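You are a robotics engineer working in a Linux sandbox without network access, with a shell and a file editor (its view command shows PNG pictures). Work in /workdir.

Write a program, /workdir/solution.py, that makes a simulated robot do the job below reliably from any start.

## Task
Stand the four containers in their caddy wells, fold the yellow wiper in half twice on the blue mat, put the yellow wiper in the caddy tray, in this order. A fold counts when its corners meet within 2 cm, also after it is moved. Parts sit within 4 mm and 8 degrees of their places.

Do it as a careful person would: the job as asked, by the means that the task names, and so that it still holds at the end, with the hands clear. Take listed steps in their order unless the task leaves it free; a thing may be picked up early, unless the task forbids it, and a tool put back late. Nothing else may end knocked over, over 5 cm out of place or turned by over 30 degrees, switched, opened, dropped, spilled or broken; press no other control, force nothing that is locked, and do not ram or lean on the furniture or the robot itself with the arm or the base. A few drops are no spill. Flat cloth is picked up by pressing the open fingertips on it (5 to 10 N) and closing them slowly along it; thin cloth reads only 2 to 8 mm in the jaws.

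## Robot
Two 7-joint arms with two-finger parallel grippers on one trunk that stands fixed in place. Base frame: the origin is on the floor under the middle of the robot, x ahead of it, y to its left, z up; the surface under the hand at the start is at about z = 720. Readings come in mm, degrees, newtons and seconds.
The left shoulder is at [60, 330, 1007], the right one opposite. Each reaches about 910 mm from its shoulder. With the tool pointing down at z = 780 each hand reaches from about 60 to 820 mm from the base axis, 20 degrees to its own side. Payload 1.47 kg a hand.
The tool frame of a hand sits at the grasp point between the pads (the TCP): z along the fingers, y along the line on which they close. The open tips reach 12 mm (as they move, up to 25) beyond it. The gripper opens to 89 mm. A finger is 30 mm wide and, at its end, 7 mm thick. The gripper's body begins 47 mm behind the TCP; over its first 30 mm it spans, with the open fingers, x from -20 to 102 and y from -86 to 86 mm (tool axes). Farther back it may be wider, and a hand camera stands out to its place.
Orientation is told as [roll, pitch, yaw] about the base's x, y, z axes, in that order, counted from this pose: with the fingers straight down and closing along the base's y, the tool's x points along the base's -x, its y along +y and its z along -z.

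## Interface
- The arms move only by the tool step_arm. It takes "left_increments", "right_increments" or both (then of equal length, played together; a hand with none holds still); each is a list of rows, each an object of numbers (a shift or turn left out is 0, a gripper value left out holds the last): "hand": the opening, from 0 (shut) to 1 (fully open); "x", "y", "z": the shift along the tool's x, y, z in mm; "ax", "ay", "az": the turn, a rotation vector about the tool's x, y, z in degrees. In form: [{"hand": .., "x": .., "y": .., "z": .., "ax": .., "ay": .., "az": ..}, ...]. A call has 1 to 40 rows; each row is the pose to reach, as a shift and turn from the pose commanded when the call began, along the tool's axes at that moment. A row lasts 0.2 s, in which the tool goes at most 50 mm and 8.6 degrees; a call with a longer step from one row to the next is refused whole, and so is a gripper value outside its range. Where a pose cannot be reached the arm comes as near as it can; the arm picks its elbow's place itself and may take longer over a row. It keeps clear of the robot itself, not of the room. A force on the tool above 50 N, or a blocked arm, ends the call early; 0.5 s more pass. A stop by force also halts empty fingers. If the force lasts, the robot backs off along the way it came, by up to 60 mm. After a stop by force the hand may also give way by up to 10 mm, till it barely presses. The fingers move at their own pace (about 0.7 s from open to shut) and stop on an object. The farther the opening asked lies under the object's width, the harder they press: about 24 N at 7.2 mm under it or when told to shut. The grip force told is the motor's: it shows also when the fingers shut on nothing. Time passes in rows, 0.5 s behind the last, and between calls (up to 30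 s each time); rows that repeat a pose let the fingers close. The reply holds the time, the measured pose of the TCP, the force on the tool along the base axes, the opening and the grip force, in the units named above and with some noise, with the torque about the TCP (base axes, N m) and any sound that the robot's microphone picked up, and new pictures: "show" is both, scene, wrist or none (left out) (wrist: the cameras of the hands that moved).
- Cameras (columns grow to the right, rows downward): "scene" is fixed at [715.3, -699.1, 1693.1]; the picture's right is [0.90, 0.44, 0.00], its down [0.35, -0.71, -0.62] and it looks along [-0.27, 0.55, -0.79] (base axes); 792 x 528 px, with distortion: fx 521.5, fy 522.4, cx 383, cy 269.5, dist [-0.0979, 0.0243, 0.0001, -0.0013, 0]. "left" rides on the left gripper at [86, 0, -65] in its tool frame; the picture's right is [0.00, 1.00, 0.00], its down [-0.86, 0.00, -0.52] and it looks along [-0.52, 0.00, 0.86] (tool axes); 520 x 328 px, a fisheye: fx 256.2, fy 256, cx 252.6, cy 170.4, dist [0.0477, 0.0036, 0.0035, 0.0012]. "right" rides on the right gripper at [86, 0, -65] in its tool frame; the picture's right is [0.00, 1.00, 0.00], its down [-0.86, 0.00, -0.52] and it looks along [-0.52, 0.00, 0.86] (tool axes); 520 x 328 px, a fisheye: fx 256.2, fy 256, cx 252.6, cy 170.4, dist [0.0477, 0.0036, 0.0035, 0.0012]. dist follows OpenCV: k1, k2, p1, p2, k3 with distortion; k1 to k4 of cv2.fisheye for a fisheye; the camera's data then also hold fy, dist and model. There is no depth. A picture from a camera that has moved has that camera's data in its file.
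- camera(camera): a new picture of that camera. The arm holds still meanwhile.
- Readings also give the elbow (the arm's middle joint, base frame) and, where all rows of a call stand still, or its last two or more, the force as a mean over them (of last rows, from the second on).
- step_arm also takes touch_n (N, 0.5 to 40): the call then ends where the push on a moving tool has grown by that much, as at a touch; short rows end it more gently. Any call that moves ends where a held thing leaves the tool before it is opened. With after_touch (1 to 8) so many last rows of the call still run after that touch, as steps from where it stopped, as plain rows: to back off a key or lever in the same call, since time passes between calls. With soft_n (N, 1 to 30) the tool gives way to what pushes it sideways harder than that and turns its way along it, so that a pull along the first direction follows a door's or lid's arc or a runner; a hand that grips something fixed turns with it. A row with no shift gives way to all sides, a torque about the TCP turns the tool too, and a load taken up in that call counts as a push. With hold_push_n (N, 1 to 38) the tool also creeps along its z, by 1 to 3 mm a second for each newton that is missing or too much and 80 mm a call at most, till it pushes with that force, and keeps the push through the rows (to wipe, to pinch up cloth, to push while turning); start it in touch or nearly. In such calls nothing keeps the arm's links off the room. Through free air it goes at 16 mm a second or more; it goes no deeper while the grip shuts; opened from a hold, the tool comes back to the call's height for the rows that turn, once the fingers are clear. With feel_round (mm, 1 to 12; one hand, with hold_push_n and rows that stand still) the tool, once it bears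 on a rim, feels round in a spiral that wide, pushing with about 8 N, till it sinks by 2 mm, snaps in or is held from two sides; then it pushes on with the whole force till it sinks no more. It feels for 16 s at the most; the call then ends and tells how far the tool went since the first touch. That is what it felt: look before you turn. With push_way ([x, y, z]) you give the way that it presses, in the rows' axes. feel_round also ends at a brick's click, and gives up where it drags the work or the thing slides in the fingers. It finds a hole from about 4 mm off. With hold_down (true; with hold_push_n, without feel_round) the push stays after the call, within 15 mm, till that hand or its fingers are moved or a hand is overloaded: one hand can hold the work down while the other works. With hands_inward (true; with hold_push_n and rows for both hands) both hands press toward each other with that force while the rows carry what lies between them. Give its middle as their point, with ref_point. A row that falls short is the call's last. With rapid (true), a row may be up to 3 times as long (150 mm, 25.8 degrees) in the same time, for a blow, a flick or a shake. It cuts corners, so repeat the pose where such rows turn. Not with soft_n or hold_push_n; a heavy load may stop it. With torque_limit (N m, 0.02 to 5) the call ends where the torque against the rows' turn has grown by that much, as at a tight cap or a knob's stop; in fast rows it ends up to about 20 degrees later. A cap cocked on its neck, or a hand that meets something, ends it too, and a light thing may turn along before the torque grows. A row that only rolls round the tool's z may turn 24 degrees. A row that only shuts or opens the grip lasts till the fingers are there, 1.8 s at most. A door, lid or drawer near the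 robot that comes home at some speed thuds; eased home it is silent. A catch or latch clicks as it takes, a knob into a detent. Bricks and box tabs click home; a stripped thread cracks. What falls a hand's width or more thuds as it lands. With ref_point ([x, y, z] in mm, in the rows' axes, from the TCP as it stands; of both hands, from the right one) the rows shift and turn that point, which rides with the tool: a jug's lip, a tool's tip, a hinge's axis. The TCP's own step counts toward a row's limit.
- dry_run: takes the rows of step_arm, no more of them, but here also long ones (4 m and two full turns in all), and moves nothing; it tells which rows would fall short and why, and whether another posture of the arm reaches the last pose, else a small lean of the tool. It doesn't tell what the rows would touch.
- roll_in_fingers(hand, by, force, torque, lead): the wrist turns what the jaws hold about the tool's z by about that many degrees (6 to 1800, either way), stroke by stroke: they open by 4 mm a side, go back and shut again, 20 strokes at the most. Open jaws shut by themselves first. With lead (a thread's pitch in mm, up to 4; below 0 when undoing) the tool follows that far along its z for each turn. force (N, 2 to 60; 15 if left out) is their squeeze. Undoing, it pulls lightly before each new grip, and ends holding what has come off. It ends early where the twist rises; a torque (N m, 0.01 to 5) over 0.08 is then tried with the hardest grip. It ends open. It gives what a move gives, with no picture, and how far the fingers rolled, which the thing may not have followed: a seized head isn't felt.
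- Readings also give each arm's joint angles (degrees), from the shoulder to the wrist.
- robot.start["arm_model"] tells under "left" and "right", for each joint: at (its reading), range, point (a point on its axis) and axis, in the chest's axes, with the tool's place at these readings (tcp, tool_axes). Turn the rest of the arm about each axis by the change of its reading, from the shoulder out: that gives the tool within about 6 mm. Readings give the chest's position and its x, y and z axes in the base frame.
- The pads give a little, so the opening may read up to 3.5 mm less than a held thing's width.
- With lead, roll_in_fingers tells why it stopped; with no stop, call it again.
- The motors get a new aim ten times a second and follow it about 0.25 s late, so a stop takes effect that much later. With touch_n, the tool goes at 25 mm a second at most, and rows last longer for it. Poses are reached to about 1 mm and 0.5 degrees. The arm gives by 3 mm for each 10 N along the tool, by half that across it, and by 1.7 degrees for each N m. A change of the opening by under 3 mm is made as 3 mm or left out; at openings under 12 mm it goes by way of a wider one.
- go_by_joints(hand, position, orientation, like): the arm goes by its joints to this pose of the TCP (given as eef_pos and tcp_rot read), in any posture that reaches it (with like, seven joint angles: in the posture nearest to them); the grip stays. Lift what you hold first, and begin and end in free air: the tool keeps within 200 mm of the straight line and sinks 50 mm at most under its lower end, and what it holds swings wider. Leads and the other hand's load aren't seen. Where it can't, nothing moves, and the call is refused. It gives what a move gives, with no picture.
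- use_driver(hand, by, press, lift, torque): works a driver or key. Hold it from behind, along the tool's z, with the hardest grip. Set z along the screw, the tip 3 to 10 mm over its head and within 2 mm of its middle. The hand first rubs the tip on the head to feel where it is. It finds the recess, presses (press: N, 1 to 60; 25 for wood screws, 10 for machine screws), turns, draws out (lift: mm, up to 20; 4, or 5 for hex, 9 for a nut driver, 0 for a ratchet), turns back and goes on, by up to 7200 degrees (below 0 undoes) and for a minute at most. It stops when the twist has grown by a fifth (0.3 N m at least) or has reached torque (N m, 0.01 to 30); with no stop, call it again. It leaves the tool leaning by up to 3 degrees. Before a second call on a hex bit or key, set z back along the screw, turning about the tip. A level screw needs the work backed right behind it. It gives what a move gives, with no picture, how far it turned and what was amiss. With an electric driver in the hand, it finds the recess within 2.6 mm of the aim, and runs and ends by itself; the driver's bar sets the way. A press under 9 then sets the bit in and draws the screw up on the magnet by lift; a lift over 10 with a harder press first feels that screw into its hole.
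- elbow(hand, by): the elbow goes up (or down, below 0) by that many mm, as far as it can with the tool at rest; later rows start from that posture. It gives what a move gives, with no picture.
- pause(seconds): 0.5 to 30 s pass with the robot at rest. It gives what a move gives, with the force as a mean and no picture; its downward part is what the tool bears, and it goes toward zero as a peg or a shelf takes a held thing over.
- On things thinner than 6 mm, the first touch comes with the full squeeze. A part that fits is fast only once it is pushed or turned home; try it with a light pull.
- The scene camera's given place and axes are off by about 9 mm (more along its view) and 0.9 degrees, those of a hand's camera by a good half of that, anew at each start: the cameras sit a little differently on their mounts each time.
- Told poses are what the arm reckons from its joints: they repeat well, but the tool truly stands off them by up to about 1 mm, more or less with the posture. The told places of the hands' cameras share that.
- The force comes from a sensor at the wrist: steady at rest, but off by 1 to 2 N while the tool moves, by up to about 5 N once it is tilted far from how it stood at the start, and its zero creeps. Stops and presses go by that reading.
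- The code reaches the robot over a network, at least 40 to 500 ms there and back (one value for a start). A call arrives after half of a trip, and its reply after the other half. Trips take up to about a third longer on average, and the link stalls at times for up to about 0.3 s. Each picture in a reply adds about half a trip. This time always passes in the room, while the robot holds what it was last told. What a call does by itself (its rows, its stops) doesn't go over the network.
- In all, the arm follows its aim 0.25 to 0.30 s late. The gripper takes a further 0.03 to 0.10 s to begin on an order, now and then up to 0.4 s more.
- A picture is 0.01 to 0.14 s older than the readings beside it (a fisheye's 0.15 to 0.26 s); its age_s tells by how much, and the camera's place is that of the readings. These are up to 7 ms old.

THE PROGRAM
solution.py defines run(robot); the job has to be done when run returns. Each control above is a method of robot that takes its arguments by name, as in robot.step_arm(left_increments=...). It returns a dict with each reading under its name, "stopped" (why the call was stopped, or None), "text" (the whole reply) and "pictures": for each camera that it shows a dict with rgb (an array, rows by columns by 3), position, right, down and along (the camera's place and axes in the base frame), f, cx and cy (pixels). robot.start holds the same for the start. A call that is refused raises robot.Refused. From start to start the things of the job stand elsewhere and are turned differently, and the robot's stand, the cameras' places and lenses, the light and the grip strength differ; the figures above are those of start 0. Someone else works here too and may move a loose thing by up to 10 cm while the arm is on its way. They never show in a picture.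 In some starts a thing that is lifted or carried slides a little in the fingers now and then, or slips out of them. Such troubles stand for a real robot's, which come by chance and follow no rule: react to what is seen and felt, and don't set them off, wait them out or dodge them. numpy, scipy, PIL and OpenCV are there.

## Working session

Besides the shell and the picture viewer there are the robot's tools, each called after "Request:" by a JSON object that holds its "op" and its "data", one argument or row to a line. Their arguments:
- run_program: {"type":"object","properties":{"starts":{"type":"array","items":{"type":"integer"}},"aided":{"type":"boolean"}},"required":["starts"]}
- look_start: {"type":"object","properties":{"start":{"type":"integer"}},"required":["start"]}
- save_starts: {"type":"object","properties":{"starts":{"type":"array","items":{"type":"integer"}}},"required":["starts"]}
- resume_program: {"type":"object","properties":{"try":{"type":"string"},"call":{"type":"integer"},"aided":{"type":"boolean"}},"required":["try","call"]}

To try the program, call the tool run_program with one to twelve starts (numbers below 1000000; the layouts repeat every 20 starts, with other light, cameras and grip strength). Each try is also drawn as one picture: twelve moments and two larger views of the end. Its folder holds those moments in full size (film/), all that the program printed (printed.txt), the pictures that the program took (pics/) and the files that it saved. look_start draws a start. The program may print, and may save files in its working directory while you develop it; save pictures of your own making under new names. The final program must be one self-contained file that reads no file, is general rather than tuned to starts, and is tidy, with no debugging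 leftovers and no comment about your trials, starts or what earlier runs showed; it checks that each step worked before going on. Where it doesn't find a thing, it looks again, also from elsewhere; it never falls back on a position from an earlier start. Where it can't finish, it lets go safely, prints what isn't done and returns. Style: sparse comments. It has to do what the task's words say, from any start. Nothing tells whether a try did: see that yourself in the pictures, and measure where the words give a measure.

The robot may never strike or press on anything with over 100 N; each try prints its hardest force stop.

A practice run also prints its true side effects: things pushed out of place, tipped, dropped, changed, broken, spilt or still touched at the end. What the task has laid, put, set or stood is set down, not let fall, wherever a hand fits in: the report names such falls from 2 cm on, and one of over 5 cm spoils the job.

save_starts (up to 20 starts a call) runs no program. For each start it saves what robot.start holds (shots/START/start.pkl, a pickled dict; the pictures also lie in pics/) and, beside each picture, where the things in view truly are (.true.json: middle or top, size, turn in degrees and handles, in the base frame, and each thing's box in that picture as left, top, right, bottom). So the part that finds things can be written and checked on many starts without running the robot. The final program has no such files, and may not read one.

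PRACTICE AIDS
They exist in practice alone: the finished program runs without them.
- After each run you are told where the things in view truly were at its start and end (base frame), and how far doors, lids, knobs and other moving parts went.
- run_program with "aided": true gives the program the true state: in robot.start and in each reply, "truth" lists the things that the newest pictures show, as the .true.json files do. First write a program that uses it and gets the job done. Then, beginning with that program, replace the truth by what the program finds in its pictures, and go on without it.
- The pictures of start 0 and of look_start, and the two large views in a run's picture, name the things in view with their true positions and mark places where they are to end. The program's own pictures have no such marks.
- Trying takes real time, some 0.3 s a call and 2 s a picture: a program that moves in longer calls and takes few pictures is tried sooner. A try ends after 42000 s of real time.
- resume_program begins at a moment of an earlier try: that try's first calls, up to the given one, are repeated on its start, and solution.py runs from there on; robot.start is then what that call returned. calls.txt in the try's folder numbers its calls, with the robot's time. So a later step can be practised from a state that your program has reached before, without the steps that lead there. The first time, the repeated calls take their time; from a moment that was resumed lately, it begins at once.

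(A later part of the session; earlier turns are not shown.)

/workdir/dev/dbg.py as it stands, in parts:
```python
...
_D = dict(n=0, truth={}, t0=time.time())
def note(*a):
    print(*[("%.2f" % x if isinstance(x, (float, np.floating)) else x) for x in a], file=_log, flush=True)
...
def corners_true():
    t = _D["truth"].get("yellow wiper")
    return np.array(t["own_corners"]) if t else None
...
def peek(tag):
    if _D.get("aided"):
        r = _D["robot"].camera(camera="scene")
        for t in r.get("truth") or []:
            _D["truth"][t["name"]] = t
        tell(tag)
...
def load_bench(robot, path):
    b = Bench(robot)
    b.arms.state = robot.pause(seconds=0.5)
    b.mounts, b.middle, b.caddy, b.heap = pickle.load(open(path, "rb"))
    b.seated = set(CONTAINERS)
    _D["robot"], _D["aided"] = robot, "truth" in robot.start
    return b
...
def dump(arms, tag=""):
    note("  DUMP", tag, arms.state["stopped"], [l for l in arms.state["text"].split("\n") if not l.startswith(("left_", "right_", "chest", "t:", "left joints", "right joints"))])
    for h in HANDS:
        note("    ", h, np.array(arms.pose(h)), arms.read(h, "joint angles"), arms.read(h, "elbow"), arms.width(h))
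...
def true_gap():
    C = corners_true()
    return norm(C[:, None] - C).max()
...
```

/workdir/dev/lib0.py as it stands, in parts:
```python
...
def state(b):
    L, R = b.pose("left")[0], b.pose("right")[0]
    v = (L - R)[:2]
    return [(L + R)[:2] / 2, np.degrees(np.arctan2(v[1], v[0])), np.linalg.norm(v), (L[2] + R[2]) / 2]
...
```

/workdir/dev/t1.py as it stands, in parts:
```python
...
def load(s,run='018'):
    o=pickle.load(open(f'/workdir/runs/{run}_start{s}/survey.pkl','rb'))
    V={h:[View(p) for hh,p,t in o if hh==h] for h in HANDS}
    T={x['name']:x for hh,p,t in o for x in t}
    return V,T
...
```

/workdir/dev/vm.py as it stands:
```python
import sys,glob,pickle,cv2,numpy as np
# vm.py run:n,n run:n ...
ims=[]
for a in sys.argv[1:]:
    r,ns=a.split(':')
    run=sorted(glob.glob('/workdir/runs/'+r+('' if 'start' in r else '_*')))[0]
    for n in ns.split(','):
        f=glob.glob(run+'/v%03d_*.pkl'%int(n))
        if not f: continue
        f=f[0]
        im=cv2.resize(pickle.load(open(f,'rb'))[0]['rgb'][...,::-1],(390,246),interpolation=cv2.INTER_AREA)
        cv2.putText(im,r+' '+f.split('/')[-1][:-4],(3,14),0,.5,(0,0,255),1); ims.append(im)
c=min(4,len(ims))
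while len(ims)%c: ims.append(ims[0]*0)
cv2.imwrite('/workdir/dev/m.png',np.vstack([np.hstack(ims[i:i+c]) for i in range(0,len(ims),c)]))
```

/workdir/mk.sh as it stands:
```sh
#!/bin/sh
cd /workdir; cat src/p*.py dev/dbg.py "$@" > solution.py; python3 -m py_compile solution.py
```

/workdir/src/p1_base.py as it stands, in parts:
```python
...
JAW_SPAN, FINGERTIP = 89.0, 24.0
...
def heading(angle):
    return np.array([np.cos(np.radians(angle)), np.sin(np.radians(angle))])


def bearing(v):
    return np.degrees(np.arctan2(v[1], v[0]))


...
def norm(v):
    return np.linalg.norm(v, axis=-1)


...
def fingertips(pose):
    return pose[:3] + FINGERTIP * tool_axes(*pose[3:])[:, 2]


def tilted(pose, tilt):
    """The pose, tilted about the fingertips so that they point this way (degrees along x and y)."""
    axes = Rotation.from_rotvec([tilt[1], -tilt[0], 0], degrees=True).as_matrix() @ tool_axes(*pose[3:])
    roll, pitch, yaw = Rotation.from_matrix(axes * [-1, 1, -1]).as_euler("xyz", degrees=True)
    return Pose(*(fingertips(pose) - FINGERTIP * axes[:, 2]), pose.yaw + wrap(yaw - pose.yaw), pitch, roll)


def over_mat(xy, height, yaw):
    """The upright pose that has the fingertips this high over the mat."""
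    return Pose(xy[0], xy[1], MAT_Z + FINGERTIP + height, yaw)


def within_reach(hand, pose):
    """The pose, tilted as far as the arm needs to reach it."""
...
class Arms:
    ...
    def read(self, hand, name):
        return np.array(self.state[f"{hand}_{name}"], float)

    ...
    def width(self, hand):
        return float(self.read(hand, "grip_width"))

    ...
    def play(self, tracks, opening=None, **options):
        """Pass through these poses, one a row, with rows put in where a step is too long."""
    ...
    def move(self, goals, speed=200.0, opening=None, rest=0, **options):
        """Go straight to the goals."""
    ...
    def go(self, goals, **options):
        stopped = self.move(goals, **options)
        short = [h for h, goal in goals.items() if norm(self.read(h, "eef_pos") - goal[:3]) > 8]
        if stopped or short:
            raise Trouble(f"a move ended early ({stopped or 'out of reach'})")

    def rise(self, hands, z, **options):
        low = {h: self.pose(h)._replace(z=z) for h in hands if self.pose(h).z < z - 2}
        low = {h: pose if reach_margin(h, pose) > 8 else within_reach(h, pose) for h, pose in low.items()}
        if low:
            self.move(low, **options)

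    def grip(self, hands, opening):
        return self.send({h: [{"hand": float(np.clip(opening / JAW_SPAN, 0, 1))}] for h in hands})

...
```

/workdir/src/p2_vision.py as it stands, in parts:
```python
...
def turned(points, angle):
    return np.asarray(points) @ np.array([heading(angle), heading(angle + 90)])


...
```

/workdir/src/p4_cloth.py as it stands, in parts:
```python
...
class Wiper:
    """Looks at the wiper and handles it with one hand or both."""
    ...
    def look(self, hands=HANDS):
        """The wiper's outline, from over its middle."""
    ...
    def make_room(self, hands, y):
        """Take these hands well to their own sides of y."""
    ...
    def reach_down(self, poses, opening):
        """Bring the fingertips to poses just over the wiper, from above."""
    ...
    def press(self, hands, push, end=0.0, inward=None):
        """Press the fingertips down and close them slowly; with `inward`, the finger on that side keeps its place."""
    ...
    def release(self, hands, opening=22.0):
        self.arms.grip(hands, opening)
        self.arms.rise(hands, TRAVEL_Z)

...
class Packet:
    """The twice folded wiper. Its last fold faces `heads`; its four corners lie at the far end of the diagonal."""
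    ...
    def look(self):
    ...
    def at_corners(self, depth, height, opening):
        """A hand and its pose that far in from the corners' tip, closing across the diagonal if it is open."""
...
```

View /workdir/dev/m.png

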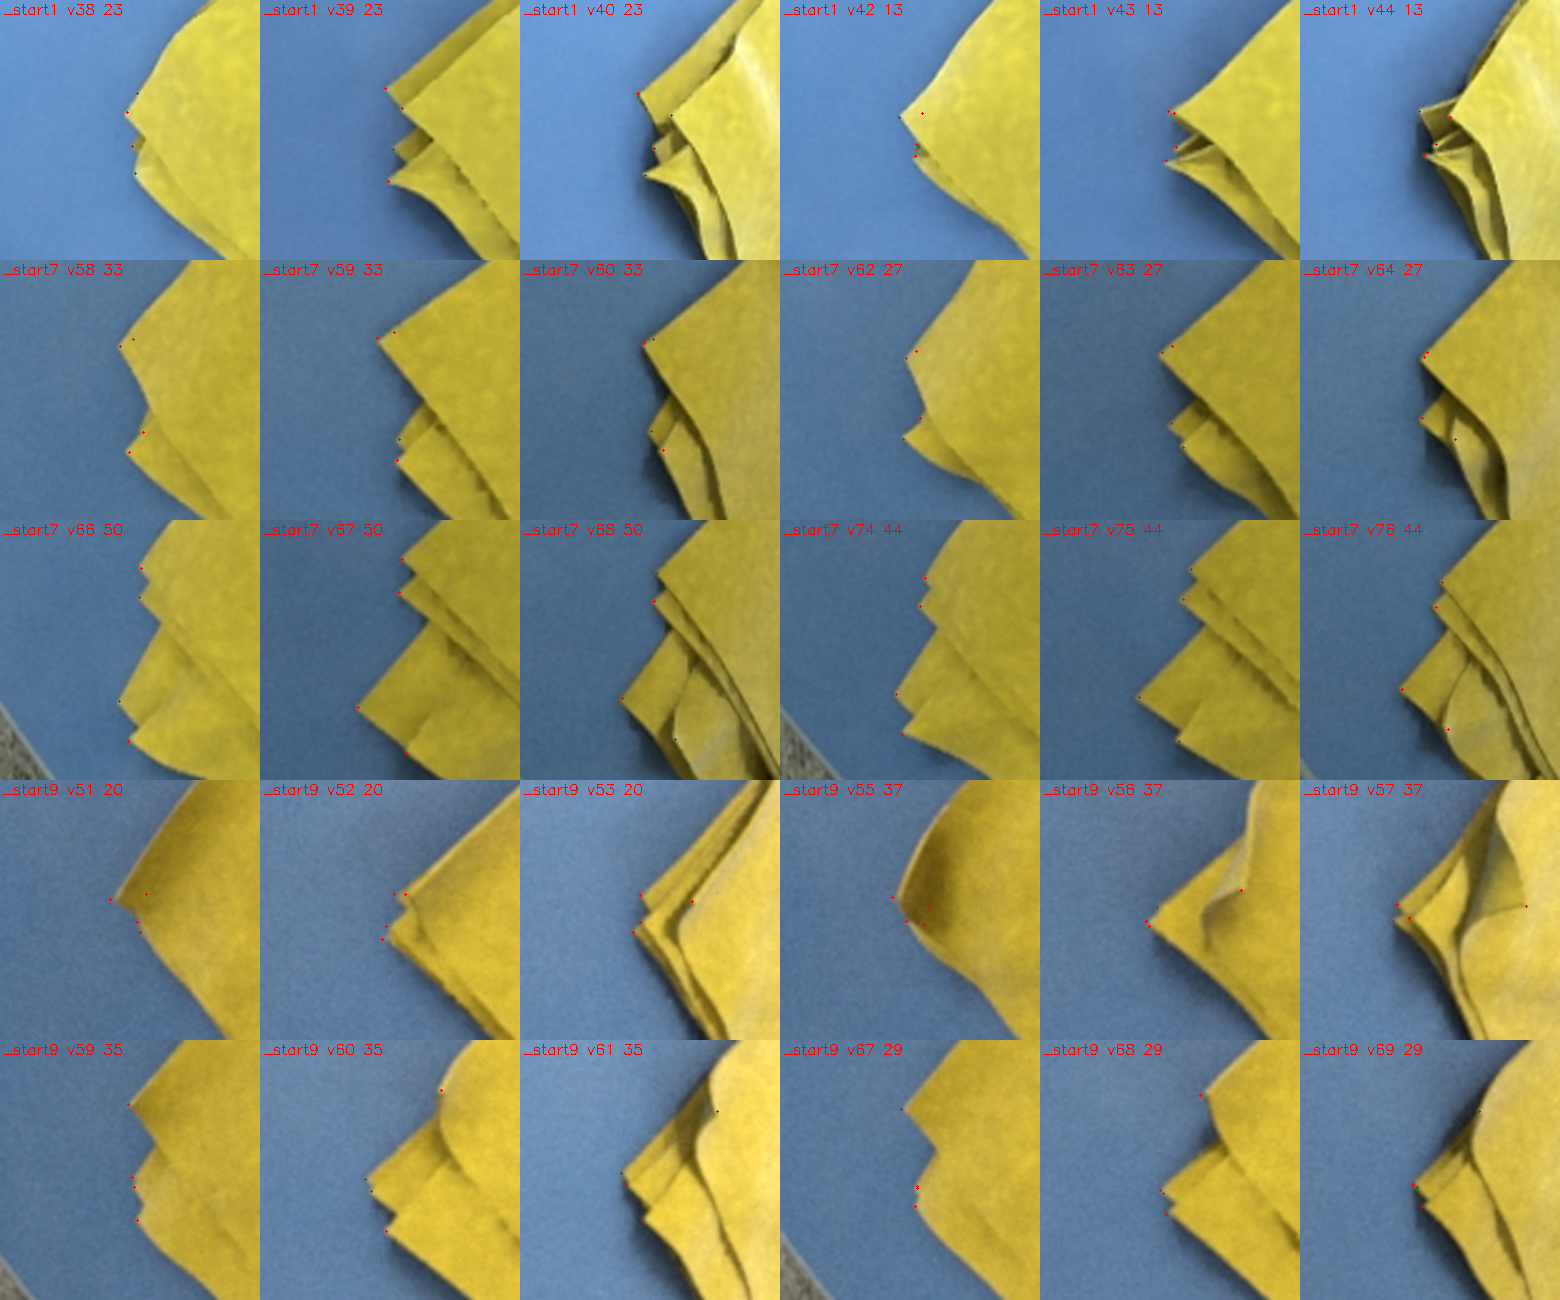

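```bash
cd /workdir && cat >> dev/dbg.py <<'E'
def my_start():
    import os
    return int(os.getcwd().split("start")[-1])
def stack3(p):
    C = corners_true(); d = C - C.mean(0)
    return np.vstack([turned(d[:, :2], -p.diagonal).T, C[:, 2] - 720]).round().astype(int).tolist(), round(true_gap())
E
cat > dev/m7.py <<'E'
def closeups(p): pass
def gather(p, depth, end, pull, up):
    w, arms = p.wiper, p.arms
    opening = min(p.fan + 44 + 2 * depth, JAW_SPAN)
    hand, pose = p.at_corners(depth, 1 - 7 * (opening > 80), opening)
    note("GATHER", depth, end, pull, up, hand, opening, pose.yaw, stack3(p))
    w.reach_down({hand: pose}, opening)
    p.bench.look(hand)
    w.press([hand], 4, end=end)
    p.bench.look(hand); note("  closed", arms.width(hand), arms.read(hand, "gripper_force"), stack3(p))
    here = arms.pose(hand)
    out = heading(p.diagonal)
    if up:
        arms.move({hand: over_mat(here[:2] + pull / 2 * out, up, here.yaw)}, speed=60)
        peek("up"); note("  up", stack3(p))
    arms.move({hand: over_mat(here[:2] + pull * out, 3, here.yaw)}, speed=50)
    p.bench.look(hand); note("  pulled", arms.width(hand), stack3(p))
    w.release([hand], 50)
    p.look(); note("  after", stack3(p))
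def run(robot):
    b = load_bench(robot, "/workdir/runs/112_start%d/bench.pkl" % my_start())
    b.heap = np.array([[420., 0.]])
    try:
        p = Packet(Wiper(b))
        gather(p, 9, 0, 30, 40)
        gather(p, 9, 0, 15, 40)
    except Exception as t:
        import traceback; note("CRASH", traceback.format_exc()[-900:]); dump(b.arms)
E
./mk.sh dev/m7.py
```

```text
(no output)
```

Request:
{"op": "resume_program", "data": {
  "try": "112_start7",
  "call": 309,
  "aided": true
}}

```text
start 7: the program ran to its end; ended at 581 s after 35 calls; force stops 0; side effects: none; picture: runs/113_start7/film.png
truly, at the start (base frame, mm): rinse bottle middle [607.0, 231.0, 790.0], turned -11.0 degrees; swab canister middle [372.0, 426.0, 773.0], turned -63.0 degrees; duster can middle [385.0, 156.0, 782.0], turned -163.0 degrees; lens fluid vial middle [570.0, 149.0, 764.0], turned 13.0 degrees; yellow wiper middle [453.0, -56.0, 735.0], its own corners [[494.0, -26.0, 721.0], [547.0, -91.0, 743.0], [344.0, -120.0, 721.0], [435.0, 29.0, 721.0]], 31% lying open; blue mat top [480.0, -30.0, 720.0], turned -90.0 degrees; caddy tray top [420.0, -340.0, 724.0], turned -90.0 degrees; wipe-down caddy middle [456.0, -340.0, 737.0], turned -90.0 degrees
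truly, at the end (base frame, mm): rinse bottle middle [560.0, -257.0, 794.0], turned -54.0 degrees; swab canister middle [559.0, -436.0, 777.0], turned -63.0 degrees; duster can middle [560.0, -377.0, 786.0], turned -163.0 degrees; lens fluid vial middle [560.0, -320.0, 768.0], turned 3.0 degrees; yellow wiper middle [391.0, 25.0, 726.0], its own corners [[347.0, 106.0, 724.0], [344.0, 95.0, 721.0], [340.0, 101.0, 737.0], [347.0, 98.0, 721.0]], 26% lying open; blue mat top [480.0, -30.0, 720.0], turned -90.0 degrees; caddy tray top [420.0, -340.0, 724.0], turned -90.0 degrees
```

```bash
cd /workdir; grep -v "^  T" runs/113_*/log.txt; python3 dev/vm.py 113:1,2,3,4,5,6,7,8,9
```

```text
  rect [415.6 -15.6] -0.59 [149.  158.5]
  PACKET size [149.  158.5] fan 19.72 heads -0.59 true ([[2, -3, -3, -2], [-17, 9, 14, -19]], 33)
GATHER 9 0 30 40 left 81.72 134.41 ([[4, -2, -1, -1], [-14, 12, 17, -15], [2, 1, 8, 1]], 33)
  press {'left': (3.6, 744.9)}
  closed 3.60 22.2 ([[2, -1, 6, -6], [0, 0, 0, 0], [6, 1, 25, 1]], 27)
  up ([[3, -2, 5, -7], [-1, 1, 1, 0], [44, 39, 63, 39]], 27)
  pulled 4.00 ([[3, -2, 6, -6], [-1, 0, 1, 0], [9, 3, 27, 3]], 27)
  rect [395.3   8.3] -10.73 [146. 154.]
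  PACKET size [146. 154.] fan 12.09 heads -10.73 true ([[1, -4, -1, 1], [-4, 12, 12, -4]], 20)
  after ([[2, -4, 0, 1], [-8, 8, 8, -8], [2, 1, 13, 1]], 20)
GATHER 9 0 15 40 left 74.09 124.27 ([[2, -4, 0, 1], [-8, 8, 8, -8], [2, 1, 13, 1]], 20)
  press {'left': (4.3, 745.1)}
  closed 4.30 21.5 ([[1, -4, 5, -2], [-1, 1, 1, 0], [6, 1, 22, 3]], 23)
  up ([[2, -4, 5, -2], [-1, 1, 1, 0], [44, 38, 59, 41]], 23)
  pulled 4.30 ([[1, -4, 5, -2], [-1, 1, 1, -1], [8, 2, 23, 5]], 23)
  rect [389.7  22.5] -15.00 [145. 151.]
  PACKET size [145. 151.] fan 9.86 heads -15.00 true ([[0, -8, -1, -7], [1, 9, 10, 5]], 18)
  after ([[4, -4, 3, -3], [-5, 3, 3, -1], [4, 1, 17, 1]], 18)
```

View /workdir/dev/m.png

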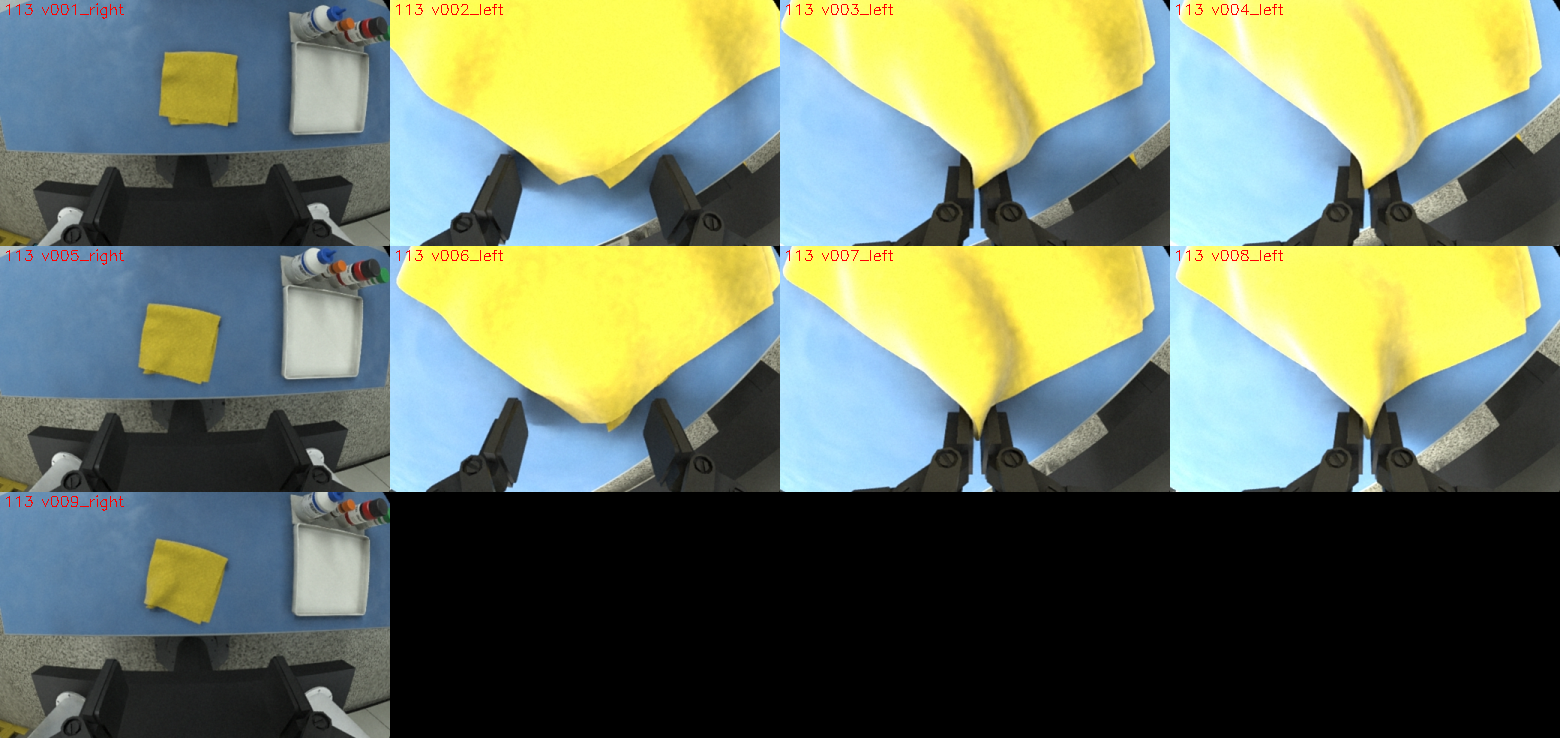

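```bash
cd /workdir && nproc; for r in 109_start4 110_start4 112_start1 112_start7 112_start9; do echo == $r; grep -E "^  T|FLAT|press" runs/$r/log.txt | grep -B3 -A12 FLAT | cut -c1-120; done
```

```text
2
== 109_start4
== 110_start4
  press {'left': (2.3, 746.0), 'right': (2.0, 746.0)}
  T hang [[389,247,1031],[395,-42,1042],[421,-34,771],[431,256,794]] d [289,272,291,241,384,389] 0.15
  T v2 run [[601,239,735],[603,-49,736],[331,-21,728],[369,270,721]] d [288,274,294,234,375,396] 0.90
FLAT 478.20
  press {'left': (2.3, 745.9), 'right': (2.3, 746.3)}
  T fold hang [[537,248,741],[493,-39,749],[473,-42,744],[521,247,740]] d [290,21,293,16,297,288] 0.09
  T wiped [[566,298,730],[283,225,736],[276,242,736],[563,300,734]] d [292,18,293,5,295,290] 0.10
  T v3 second [[579,239,721],[291,175,721],[291,173,733],[576,240,721]] d [295,12,293,3,296,292] 0.51
  press {'right': (4.1, 746.8)}
  T tent [[574,212,721],[311,142,721],[313,139,732],[571,213,721]] d [272,12,269,3,271,270] 0.39
  T clamped 7.2 [[556,217,721],[323,155,721],[324,153,730],[553,218,722]] d [241,9,238,3,241,238] 0.37
  T fold hang [[461,206,765],[409,183,761],[393,198,776],[486,210,776]] d [57,27,94,28,69,83] 0.11
  T v5 __init__ [[354,140,724],[353,146,722],[354,147,743],[371,157,738]] d [6,21,20,28,20,26] 0.25
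  press {'right': (10.7, 748.7)}
  T v6 lay_again [[251,-34,707],[251,79,716],[363,160,731],[342,163,727]] d [113,139,22,218,225,124] 0.37
== 112_start1
  press {'left': (1.6, 746.4), 'right': (2.9, 746.7)}
  T hang [[466,125,764],[423,138,1031],[417,-142,1031],[454,-157,790]] d [271,280,244,283,381,382] 0.16
  T v34 run [[289,110,721],[531,126,731],[547,-161,746],[334,-180,721]] d [243,288,215,293,375,364] 0.85
FLAT 293.00
  press {'left': (2.6, 746.5), 'right': (2.6, 746.2)}
  T fold hang [[429,130,740],[459,129,751],[505,-155,744],[475,-157,738]] d [32,288,31,291,295,287] 0.09
  T wiped [[568,249,731],[568,228,734],[281,165,732],[281,190,731]] d [21,294,25,293,299,290] 0.09
  T v35 second [[584,180,727],[578,176,721],[289,114,722],[296,121,727]] d [9,296,11,294,302,287] 0.51
  press {'right': (3.8, 746.9)}
  T tent [[567,159,725],[563,158,721],[314,107,722],[320,114,728]] d [6,254,11,251,258,247] 0.40
  T clamped 4.8 [[551,166,726],[550,164,721],[325,117,722],[336,125,727]] d [5,230,14,219,231,218] 0.38
  T fold hang [[449,157,771],[433,150,767],[422,159,767],[402,150,784]] d [18,14,28,49,27,35] 0.10
  T v37 __init__ [[371,75,721],[360,64,727],[353,60,725],[369,68,731]] d [17,8,19,12,24,11] 0.26
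  press {'left': (14.7, 744.7)}
  T v41 square_up [[371,69,724],[365,62,730],[361,62,728],[371,67,736]] d [11,4,14,12,13,10] 0.26
  T probed [[370,70,722],[364,65,725],[359,64,724],[371,70,729]] d [8,5,14,7,13,9] 0.26
== 112_start7
  press {'left': (2.3, 745.9), 'right': (2.3, 746.3)}
  T hang [[428,-141,763],[406,141,766],[433,140,1036],[434,-139,1052]] d [283,271,279,289,392,401] 0.09
  T v54 run [[316,-154,721],[317,141,725],[603,132,726],[605,-154,722]] d [295,286,286,289,405,412] 0.98
FLAT 427.10
  press {'left': (5.3, 746.3), 'right': (2.3, 746.3)}
  T fold hang [[473,-151,740],[466,140,741],[477,138,741],[474,-156,742]] d [291,11,294,5,289,296] 0.07
  T wiped [[279,200,732],[564,269,734],[563,265,730],[275,197,731]] d [293,6,296,5,291,298] 0.09
  T v55 second [[292,138,722],[578,197,728],[575,198,722],[287,134,721]] d [292,7,295,6,289,298] 0.51
  press {'right': (4.0, 746.5)}
  T tent [[307,120,722],[578,167,728],[575,171,723],[303,116,721]] d [275,7,278,6,273,280] 0.42
  T clamped 4.0 [[325,134,722],[567,171,728],[566,173,722],[323,130,721]] d [245,6,247,5,244,248] 0.39
  T fold hang [[392,175,778],[457,152,746],[430,155,743],[398,168,775]] d [76,27,47,10,55,68] 0.10
  T v57 __init__ [[362,70,722],[347,48,721],[343,45,728],[366,68,721]] d [27,9,33,5,32,28] 0.27
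  press {'left': (16.8, 745.2)}
  T v61 square_up [[367,71,723],[354,58,721],[352,53,734],[370,70,721]] d [18,14,28,4,26,20] 0.27
  T probed [[366,72,723],[353,58,721],[350,53,729],[370,72,721]] d [19,10,29,4,26,22] 0.27
== 112_start9
  T hang [[392,196,1036],[425,213,795],[389,-68,766],[393,-92,1024]] d [244,285,259,288,378,383] 0.11
  T v46 run [[616,197,753],[389,231,729],[349,-58,731],[595,-90,727]] d [231,292,248,289,370,381] 0.87
  T v47 run [[616,197,753],[389,231,729],[349,-58,731],[595,-90,727]] d [231,292,248,289,370,381] 0.87
FLAT 401.60
  press {'left': (2.3, 746.8), 'right': (5.6, 746.5)}
  T fold hang [[552,208,742],[530,211,742],[478,-76,744],[507,-80,748]] d [22,292,30,292,293,292] 0.10
  T wiped [[568,267,730],[564,279,735],[277,222,736],[280,198,729]] d [14,293,25,296,295,295] 0.10
  T v48 second [[583,197,723],[581,196,733],[297,131,737],[293,136,721]] d [10,291,17,296,294,294] 0.50
  press {'right': (5.9, 746.9)}
  T tent [[563,181,723],[562,179,732],[323,129,736],[318,132,721]] d [9,244,16,250,246,249] 0.39
  T clamped 5.9 [[537,189,723],[537,187,732],[342,143,737],[336,147,721]] d [9,200,18,205,201,205] 0.35
  T fold hang [[447,186,772],[460,184,780],[414,183,790],[435,176,772]] d [15,47,29,16,38,27] 0.10
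  T v50 __init__ [[361,115,722],[371,119,721],[372,116,739],[364,116,724]] d [11,18,17,4,20,8] 0.26
  press {'left': (13.7, 745.5)}
  T v54 square_up [[366,116,722],[371,117,721],[383,105,753],[367,117,729]] d [5,36,31,7,37,9] 0.26
  T probed [[365,116,721],[371,118,721],[379,118,742],[367,118,724]] d [6,22,22,4,25,5] 0.27
```

```bash
cd /workdir && python3 dev/vm.py 112_start1:36 112_start7:56 112_start9:49 112_start8:53
```

```text
(no output)
```

View /workdir/dev/m.png

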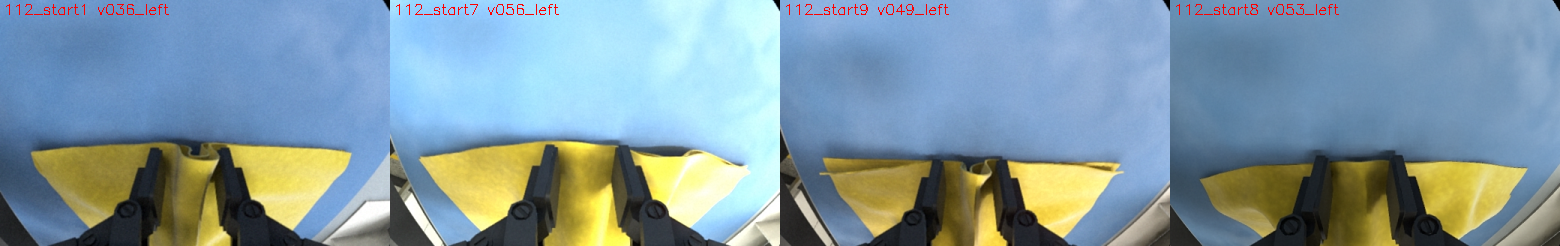

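```bash
cd /workdir && for d in runs/0[5-9]* runs/10*; do l=$d/log.txt; [ -f $l ] || continue; echo "$(basename $d) | $(grep -m1 '^case' $l | cut -c1-60) | tent:$(grep -c 'tent' $l) | $(grep 'press' $l | sed -E "s/ +press //; s/, 7[0-9.]+\)//g; s/[{}'(]//g; s/left: /L/; s/right: /R/" | tail -3 | tr '\n' ';') | $(grep -E '^  T' $l | tail -1 | sed -E 's/\[\[.*\]\] //' | cut -c5-70)"; done
```

```text
050_start4 | case ((230, 150, 25), (200, 115, 25), (140, 105, 25), (0, 12 | tent:0 |  | once d [5,296,7,296,300,292] 0.52
051_start4 | case ((180, 150, 45), (0, 22, 45)) | tent:0 |  | once d [8,296,8,296,303,289] 0.52
052_start4 | case ((230, 150, 0), (200, 115, 0), (140, 105, 0), (0, 22, 4 | tent:0 |  | once d [6,296,7,295,301,291] 0.52
053_start4 | case {'path': ((240, 150, 0), (210, 112, 10), (140, 100, 20) | tent:0 |  | nip right 0.0 d [9,243,27,276,251,269] 0.39
054_start4 | case (135, [(('left', 'right'), 44, 8, 9)]) | tent:0 |  | fold d [103,36,81,98,118,101] 0.20
055_start4 | case (135, [(['right'], 44, 8, 9), (['left'], 44, 8, 9)]) | tent:0 |  | fold d [27,37,5,6,10,33] 0.15
056_start4 | case (135, [(['right'], 62, 8, 9), (['left'], 62, 5, 9)]) | tent:0 |  | fold d [55,31,7,32,32,26] 0.14
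057_start4 | case (135, [(('left', 'right'), 32, 8, 5), (('left', 'right' | tent:0 |  | fold d [25,21,152,122,40,146] 0.20
058_start4 | case {'path': ((250, 135, 0), (220, 90, 10), (140, 80, 20),  | tent:0 |  | fold hang d [14,17,8,12,9,21] 0.06
059_start4 | case {'path': ((250, 135, 0), (220, 90, 10), (140, 80, 20),  | tent:0 |  | fold d [13,296,11,294,299,291] 0.27
060_start4 | case {'path': ((250, 135, 0), (220, 90, 10), (140, 80, 20),  | tent:0 |  | fold hang d [9,22,25,34,28,34] 0.07
061_start4 | case {'path': ((250, 135, 0), (220, 90, 10), (140, 80, 20),  | tent:0 |  | fold d [12,297,10,292,299,289] 0.27
062_start4 | case {'path': ((250, 135, 0), (220, 90, 10), (140, 80, 20),  | tent:0 |  | fold hang d [11,16,26,31,23,32] 0.08
063_start4 | case {'path': ((250, 135, 0), (220, 90, 10), (140, 80, 20),  | tent:0 |  | fold d [21,9,4,19,18,13] 0.16
064_start4 | case {'kind': 'centre'} | tent:0 |  | lay d [66,28,20,28,48,42] 0.16
065_start4 | case {'d': 38, 'spine': 'pinch'} | tent:0 |  | v6 twice d [7,128,72,145,122,150] 0.32
066_start4 | case {'d': 26, 'spine': 'scoop'} | tent:0 |  | v7 twice d [166,104,117,84,168,167] 0.36
067_start4 | case [(10, 56, 0), (20, 76, 0)] | tent:0 |  | v7 end d [15,282,13,274,286,270] 0.46
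068_start4 | case [(15, 44, -4), (5, 46, 0)] | tent:0 |  | v7 end d [6,291,8,286,288,290] 0.51
069_start4 | case {'kind': 'over', 'th': 45, 'lean': 20} | tent:0 |  | v4 twice d [6,52,28,29,47,32] 0.28
070_start4 | case {'kind': 'z'} | tent:0 |  | v5 twice d [61,48,95,122,36,98] 0.27
071_start4 | case {'kind': 'z', 's': 6, 'adv': 11} | tent:0 |  | v2 twice d [59,39,23,47,32,41] 0.30
072_start4 | case {'kind': 'z', 's': 11, 'adv': 11} | tent:0 |  | v2 twice d [95,52,20,55,45,55] 0.31
073_start4 | case {'kind': 'z', 's': 6, 'adv': 18} | tent:0 |  | v2 twice d [72,41,21,48,38,49] 0.24
074_start4 | case {'h': 100, 'inset': 22, 'o': 70, 'z': 749.5} | tent:1 |  | hang d [35,63,33,18,35,40] 0.09
075_start4 | case {'h': 100, 'inset': 40, 'o': 80, 'z': 752} | tent:1 |  | tent d [6,219,5,219,224,214] 0.30
076_start4 | case {'h': 72, 'inset': 20, 'o': 54, 'z': 749.5} | tent:1 |  | hang d [75,41,76,40,73,96] 0.11
077_start4 | case {'h': 82, 'inset': 28, 'o': 54, 'z': 758} | tent:1 |  | hang d [23,58,42,24,50,29] 0.13
078_start4 | case {'h': 60, 'inset': 22, 'o': 50, 'z': 749} | tent:1 |  | hang d [73,51,84,49,83,100] 0.10
079_start4 | case {'h': 48, 'inset': 18, 'o': 34, 'z': 749.5} | tent:0 |  | hang d [23,38,25,22,40,33] 0.11
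080_start4 | case {'h': 55, 'inset': 18, 'o': 26, 'z': 749.5} | tent:0 |  | hang d [45,62,27,27,44,62] 0.11
081_start4 | case {'h': 50, 'inset': 18, 'o': 34, 'z': 748.6, 'kw': {}} | tent:1 |  | hang d [68,31,62,54,58,89] 0.09
082_start4 | case {'h': 50, 'inset': 18, 'o': 30, 'z': 749.5, 'kw': {'hol | tent:1 |  | hang d [39,64,10,26,34,56] 0.10
083_start4 | case ({'path': ((190, 135, 10), (165, 105, 20), (125, 95, 25 | tent:0 |  | v7 tray d [18,18,7,8,5,24] 0.27
084_start4 | case ({'path': ((250, 135, 0), (220, 90, 10), (140, 80, 20), | tent:0 |  | v7 tray d [12,22,24,5,23,9] 0.28
085_start4 | case ({'path': ((250, 135, 0), (220, 90, 10), (140, 80, 20), | tent:0 |  | v7 tray d [69,3,68,3,68,70] 0.30
086_start4 | case {'s': 5} | tent:0 |  | v1 twice d [36,41,6,9,5,43] 0.28
087_start4 | case {'s': 5} | tent:0 |  | v5 after d [8,9,12,10,8,4] 0.26
088_start4 | case {'s': 5} | tent:0 |  | v5 after d [24,30,9,5,11,28] 0.27
089_start4 | case {'s': 5, 'goals': (40, 20), 'crease': 205} | tent:0 |  | v9 tray d [9,9,3,4,2,12] 0.26
090_start4 | case {'s': 5, 'goals': (40, 20), 'crease': -20} | tent:0 |  | v9 tray d [3,13,17,7,12,7] 0.27
091_start4 | case {'s': 5, 'goals': (40, 20), 'crease': 205} | tent:0 |  | v9 tray d [59,3,61,2,61,59] 0.30
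092_start4 | case {'inset': 36, 'pitch': 18, 'splay': 8, 'clamp': 38.0} | tent:1 |  | v4 twice d [19,21,6,8,13,19] 0.26
093_start4 | case {'inset': 30, 'pitch': 22, 'tent': 42, 'splay': 6, 'cla | tent:2 |  | v4 twice d [22,30,30,21,37,7] 0.27
094_start4 | case {'inset': 30, 'pitch': 15, 'tent': 62, 'tilt': 10, 'spl | tent:2 |  | v4 twice d [22,21,12,9,4,26] 0.25
095_start4 | case {'inset': 18, 'pitch': 25, 'tent': 45, 'clamp': 44.0, ' | tent:2 |  | v4 twice d [35,52,12,28,23,56] 0.23
096_start4 |  | tent:0 |  | v2 after d [35,40,5,8,5,42] 0.29
097_start4 | case {'kind': 'brake', 'n': 2} | tent:0 |  | scoop 3.5 d [36,41,5,9,5,44] 0.26
098_start4 | case {'kind': 'hang'} | tent:0 |  | v1 after d [24,22,6,5,3,25] 0.27
099_start4 |  | tent:0 | L2.9, R8.4;R2.3;L2.3, R2.3; | hang d [252,280,269,287,373,396] 0.14
100_start4 |  | tent:0 | L2.3, R2.9;L9.3, R2.3;L2.3, R2.0; | v9 run d [240,277,245,275,373,362] 0.86
101_start4 | case C | tent:0 | L2.3, R2.3; | v2 run d [290,292,282,275,405,400] 0.96
102_start4 | case A | tent:0 |  | v1 run d [293,289,273,279,402,399] 0.96
103_start4 | case B | tent:0 |  | v1 run d [294,289,280,284,405,406] 0.97
104_start4 | case D | tent:0 |  | v1 run d [294,291,274,279,408,397] 0.97
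105_start4 | case E | tent:0 |  | v1 run d [292,289,279,272,404,396] 0.96
106_start4 |  | tent:0 | L2.3, R2.0;L0.9, R2.9;L2.3, R2.3; | hang d [291,270,286,243,374,397] 0.12
107_start4 |  | tent:0 | R6.7;L2.3, R0.0;R2.3; | hang d [283,199,266,248,363,341] 0.13
108_start4 |  | tent:0 |  | wiped d [282,267,272,251,377,382] 0.14
109_start4 |  | tent:1 | R3.5;R4.3; | v5 store d [5,6,4,5,6,6] 0.26
```

```bash
cd /workdir && python3 - <<'E'
import pickle,glob
p,m,t=pickle.load(open(glob.glob('runs/112_start7/v057_*.pkl')[0],'rb'))
for x in t:
    if 'tray' in x['name'] or 'wiper' in x['name']: print(x)
E
cat > dev/m7.py <<'E'
def closeups(p): pass
def tow(p, hand, lead, goals, height, lean=0, roll=0):
    arms = p.arms
    here = arms.pose(hand); spot = fingertips(here)[:2]; yaw0 = here.yaw - lead
    for goal in goals:
        way, track = bearing(goal - spot), []
        n = int(norm(goal - spot) / 14) + 1; step = norm(goal - spot) / n
        for spot in np.linspace(spot, goal, n + 1)[1:]:
            lead += np.degrees(step / 125) * np.sin(np.radians(way - lead))
            track.append(within_reach(hand, tilted(over_mat(spot, height, yaw0 + lead), -lean * heading(lead) + [roll, 0])))
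        note("  tow", arms.play({hand: track}), lead, arms.width(hand)); peek("tow")
    p.wiper.spot = spot - 90 * heading(lead)
    return lead
def gather(p, depth):
    w, arms = p.wiper, p.arms
    opening = min(p.fan + 44 + 2 * depth, JAW_SPAN)
    hand, pose = p.at_corners(depth, 1 - 7 * (opening > 80), opening)
    note("GATHER", depth, hand, opening, pose.yaw, stack3(p))
    w.reach_down({hand: pose}, opening)
    w.press([hand], 4)
    p.bench.look(hand); note("  closed", arms.width(hand), arms.read(hand, "gripper_force"), stack3(p))
    return hand
def apex(p, depth=15):
    w = p.wiper
    along = (p.outline.points - p.middle) @ heading(p.diagonal)
    tip = p.outline.points[along < along.min() + 12].mean(0) - 6 * heading(p.diagonal)
    pose = over_mat(tip + depth * heading(p.diagonal), 6, p.diagonal)
    w.make_room(["left"], tip[1])
    w.reach_down({"right": pose}, 70)
    w.press(["right"], 4)
    p.bench.look("right"); note("  apex", p.arms.width("right"), stack3(p))
def run(robot):
    b = load_bench(robot, "/workdir/runs/112_start%d/bench.pkl" % my_start())
    b.heap = np.array([[420., 0.]])
    try:
        w = Wiper(b); p = Packet(w); arms = b.arms
        hand = gather(p, 9)
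        goal = np.array([w.near_edge - 24, p.tip[1] + 20])
        lead = tow(p, hand, p.diagonal, [goal], 5)
        p.heads = lead - 135; p.diagonal = lead
        arms.grip([hand], 40); arms.rise([hand], 785)
        b.look(hand); note("  released", stack3(p))
        y = corners_true()[:, 1].mean() - 5
        arms.go({hand: over_mat([w.near_edge - 23, y], 35, 180)}, opening=8)
        note(arms.move({hand: over_mat([w.near_edge - 23, y], -35, 180)}, speed=25, touch_n=5))
        b.look(hand); note("  bent", stack3(p), arms.read(hand, "force"))
        arms.go({hand: over_mat([w.near_edge - 55, y], -10, 180)}, speed=80)
        arms.rise([hand], 800)
        b.look(hand); note("  free", stack3(p))
        p.look()
        apex(p)
        lead = tow(p, "right", p.diagonal - 180, [fingertips(arms.pose("right"))[:2] + [95, -40]], 8)
        w.release(["right"], 40); p.heads = lead + 45
        p.look(); note("  back", stack3(p))
        apex(p)
        here = arms.pose("right")
        arms.go({"right": over_mat(here[:2], 30, here.yaw)}, speed=50)
        lead = tow(p, "right", p.diagonal - 180, b.caddy[:2] + np.array([(-25, 190), (-20, -20), (5, -60), (40, -80)]), 36, 0, 12)
        arms.move({"right": arms.pose("right")._replace(z=755)}, speed=40)
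        w.release(["right"], 40); p.heads = lead + 45
        p.look(); note("  tray", stack3(p), p.middle - b.caddy[:2], lead)
    except Exception as t:
        import traceback; note("CRASH", traceback.format_exc()[-900:]); dump(b.arms)
    note("wall", time.time() - _D["t0"], b.arms.state["t"])
E
./mk.sh dev/m7.py
```

```text
{'name': 'yellow wiper', 'centre': [417.0, -16.0, 725.0], 'corners': [[362.0, 70.0, 722.0], [345.0, -99.0, 721.0], [483.0, -95.0, 733.0], [490.0, 51.0, 739.0]], 'top_z': 740.0, 'own_corners': [[362.0, 70.0, 722.0], [347.0, 48.0, 721.0], [343.0, 45.0, 728.0], [366.0, 68.0, 721.0]], 'lies_open': 0.27}
{'name': 'caddy tray', 'top': [420.0, -340.0, 724.0], 'size': [224.0, 196.0], 'yaw': -90.0}
```

Request:
{"op": "resume_program", "data": {
  "try": "112_start7",
  "call": 309,
  "aided": true
}}

```text
start 7: the program ran to its end; ended at 620 s after 56 calls; force stops 0; side effects: none; picture: runs/114_start7/film.png
truly, at the start (base frame, mm): rinse bottle middle [607.0, 231.0, 790.0], turned -11.0 degrees; swab canister middle [372.0, 426.0, 773.0], turned -63.0 degrees; duster can middle [385.0, 156.0, 782.0], turned -163.0 degrees; lens fluid vial middle [570.0, 149.0, 764.0], turned 13.0 degrees; yellow wiper middle [453.0, -56.0, 735.0], its own corners [[494.0, -26.0, 721.0], [547.0, -91.0, 743.0], [344.0, -120.0, 721.0], [435.0, 29.0, 721.0]], 31% lying open; blue mat top [480.0, -30.0, 720.0], turned -90.0 degrees; caddy tray top [420.0, -340.0, 724.0], turned -90.0 degrees; wipe-down caddy middle [456.0, -340.0, 737.0], turned -90.0 degrees
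truly, at the end (base frame, mm): rinse bottle middle [560.0, -257.0, 794.0], turned -54.0 degrees; swab canister middle [559.0, -436.0, 777.0], turned -63.0 degrees; duster can middle [560.0, -377.0, 786.0], turned -163.0 degrees; lens fluid vial middle [560.0, -320.0, 768.0], turned 3.0 degrees; yellow wiper middle [433.0, -348.0, 732.0], its own corners [[394.0, -255.0, 726.0], [384.0, -268.0, 725.0], [377.0, -270.0, 730.0], [392.0, -255.0, 725.0]], 24% lying open; blue mat top [480.0, -30.0, 720.0], turned -90.0 degrees; caddy tray top [420.0, -340.0, 724.0], turned -90.0 degrees; wipe-down caddy middle [456.0, -340.0, 737.0], turned -90.0 degrees
```

```bash
cd /workdir; cat runs/114_*/log.txt; python3 dev/vm.py 114:2,3,4,5,6,7,8,9,10,11
```

```text
  T v1 __init__ [[362,70,722],[347,48,721],[343,45,728],[366,68,721]] d [27,9,33,5,32,28] 0.27
  rect [415.6 -15.7] -0.70 [148.5 158.5]
  PACKET size [148.5 158.5] fan 18.60 heads -0.70 true ([[2, -4, -3, -3], [-17, 9, 14, -19]], 33)
GATHER 9 left 80.60 134.30 ([[4, -2, -1, -1], [-14, 12, 17, -15], [2, 1, 8, 1]], 33)
  press {'left': (4.0, 744.8)}
  closed 4.00 21.9 ([[2, -2, 6, -7], [-1, 0, 1, 0], [6, 1, 24, 1]], 26)
  tow None 152.93 4.00
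  T tow [[253,77,730],[257,74,725],[250,77,747],[262,73,724]] d [7,23,26,12,17,5] 0.24
  released ([[0, -1, 2, -1], [-9, 8, 10, -9], [1, -2, 12, -1]], 23)
stopped in row 9 (left hand): the force on the tool changed by as much as was asked; the commanded pose now lies on the row's line, as far along as the tool got
  bent ([[6, -5, -6, 4], [-7, 5, 10, -8], [-9, -19, -22, -9]], 25) [-2.2  0.2  0.4]
  free ([[5, -8, -1, 4], [-9, 6, 12, -10], [-23, -34, -34, -25]], 25)
  T v6 run [[247,103,697],[252,83,686],[243,81,686],[248,103,695]] d [23,9,24,2,25,22] 0.26
  rect [313.5  38.6] 9.38 [135.5 157.5]
  PACKET size [135.5 157.5] fan 25.54 heads 9.38 true ([[6, -10, -4, 5], [-1, 12, 19, -2]], 25)
  press {'right': (4.3, 746.4)}
  apex 4.30 ([[7, -9, -4, 5], [-7, 4, 11, -8], [-27, -36, -35, -29]], 23)
  tow None -28.21 4.30
  T tow [[312,38,722],[311,20,721],[307,14,723],[312,37,721]] d [18,7,24,1,25,17] 0.23
  T v8 run [[310,39,722],[309,21,721],[305,16,726],[310,39,721]] d [18,8,24,1,24,18] 0.26
  rect [398.6  -9.5] 19.91 [143.5 152.5]
  PACKET size [143.5 152.5] fan 11.01 heads 19.91 true ([[1, -5, -4, 1], [-4, 13, 19, -4]], 24)
  back ([[3, -4, -2, 3], [-10, 7, 13, -10], [2, 1, 6, 1]], 24)
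  press {'right': (3.6, 744.9)}
  apex 3.60 ([[4, -4, -3, 4], [-10, 7, 13, -9], [2, 1, 4, 1]], 24)
  tow None -81.85 3.60
  T tow [[381,21,723],[366,11,721],[359,12,724],[381,21,721]] d [18,8,24,2,24,18] 0.21
  tow None -87.48 3.60
  T tow [[408,-195,758],[393,-203,751],[387,-202,759],[407,-195,756]] d [18,10,21,2,22,17] 0.20
  tow None -78.11 3.60
  T tow [[401,-227,726],[389,-238,725],[381,-237,729],[400,-227,725]] d [16,9,22,1,23,16] 0.21
  tow None -65.33 3.60
  T tow [[395,-257,726],[386,-270,725],[378,-271,729],[394,-257,725]] d [16,9,22,1,22,15] 0.21
  T v10 run [[394,-255,726],[384,-268,725],[377,-270,730],[392,-255,725]] d [16,9,22,2,23,15] 0.24
  rect [ 432.7 -347.1] -20.20 [143.5 148. ]
  PACKET size [143.5 148. ] fan 8.22 heads -20.20 true ([[1, -7, -6, 2], [-3, 11, 18, -1]], 23)
  tray ([[3, -4, -3, 4], [-10, 5, 12, -8], [6, 5, 10, 5]], 23) [13.5 -8.9] -65.33
wall 330.57 620.20
```

View /workdir/dev/m.png

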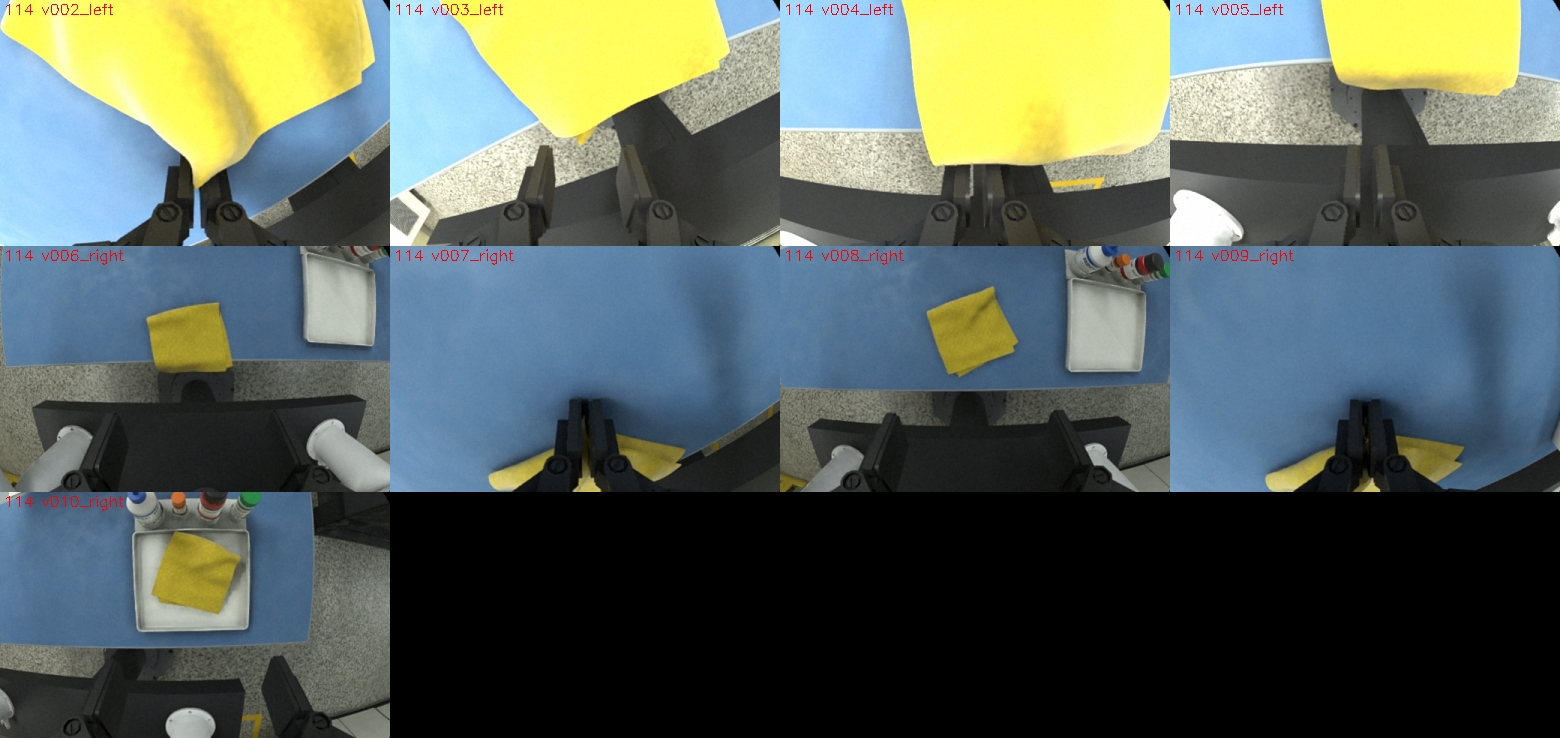

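```bash
cd /workdir && for d in runs/112_*; do echo $d $(grep -E "^wall|RESULT" $d/log.txt) $(stat -c %y $d/v001*.pkl | cut -c12-19) $(stat -c %y $d/bench.pkl | cut -c12-19) $(stat -c %y $d/log.txt | cut -c12-19); done; for r in 109 110 111; do for d in runs/${r}_*; do echo $d $(stat -c %y $d/v001*.pkl | cut -c12-19) $(stat -c %y $d/log.txt | cut -c12-19) $(tail -1 $d/calls.txt | cut -c1-30); done; done
```

```text
runs/112_start1 RESULT True 531.00 wall 1527.60 05:46:47 05:50:32 06:12:05
runs/112_start12 RESULT False 617.70 wall 1815.03 05:46:21 05:51:30 06:16:27
runs/112_start13 RESULT False 342.60 wall 396.05 05:46:19 05:52:42 05:52:47
runs/112_start2 RESULT False 665.70 wall 1641.82 05:46:24 05:51:54 06:13:34
runs/112_start3 RESULT False 616.70 wall 704.38 05:46:21 05:57:53 05:57:55
runs/112_start7 RESULT False 824.60 wall 2139.53 05:46:49 05:52:11 06:22:19
runs/112_start8 RESULT False 581.80 wall 1527.57 05:46:17 05:51:41 06:11:37
runs/112_start9 RESULT False 804.80 wall 2232.19 05:46:20 05:50:51 06:23:24
runs/109_start4 05:05:28 05:14:55 286 525.4 s camera
runs/110_start4 05:16:32 05:31:16 312 647.3 s camera
runs/111_start4 05:42:16 05:44:39 315 637.7 s camera
```

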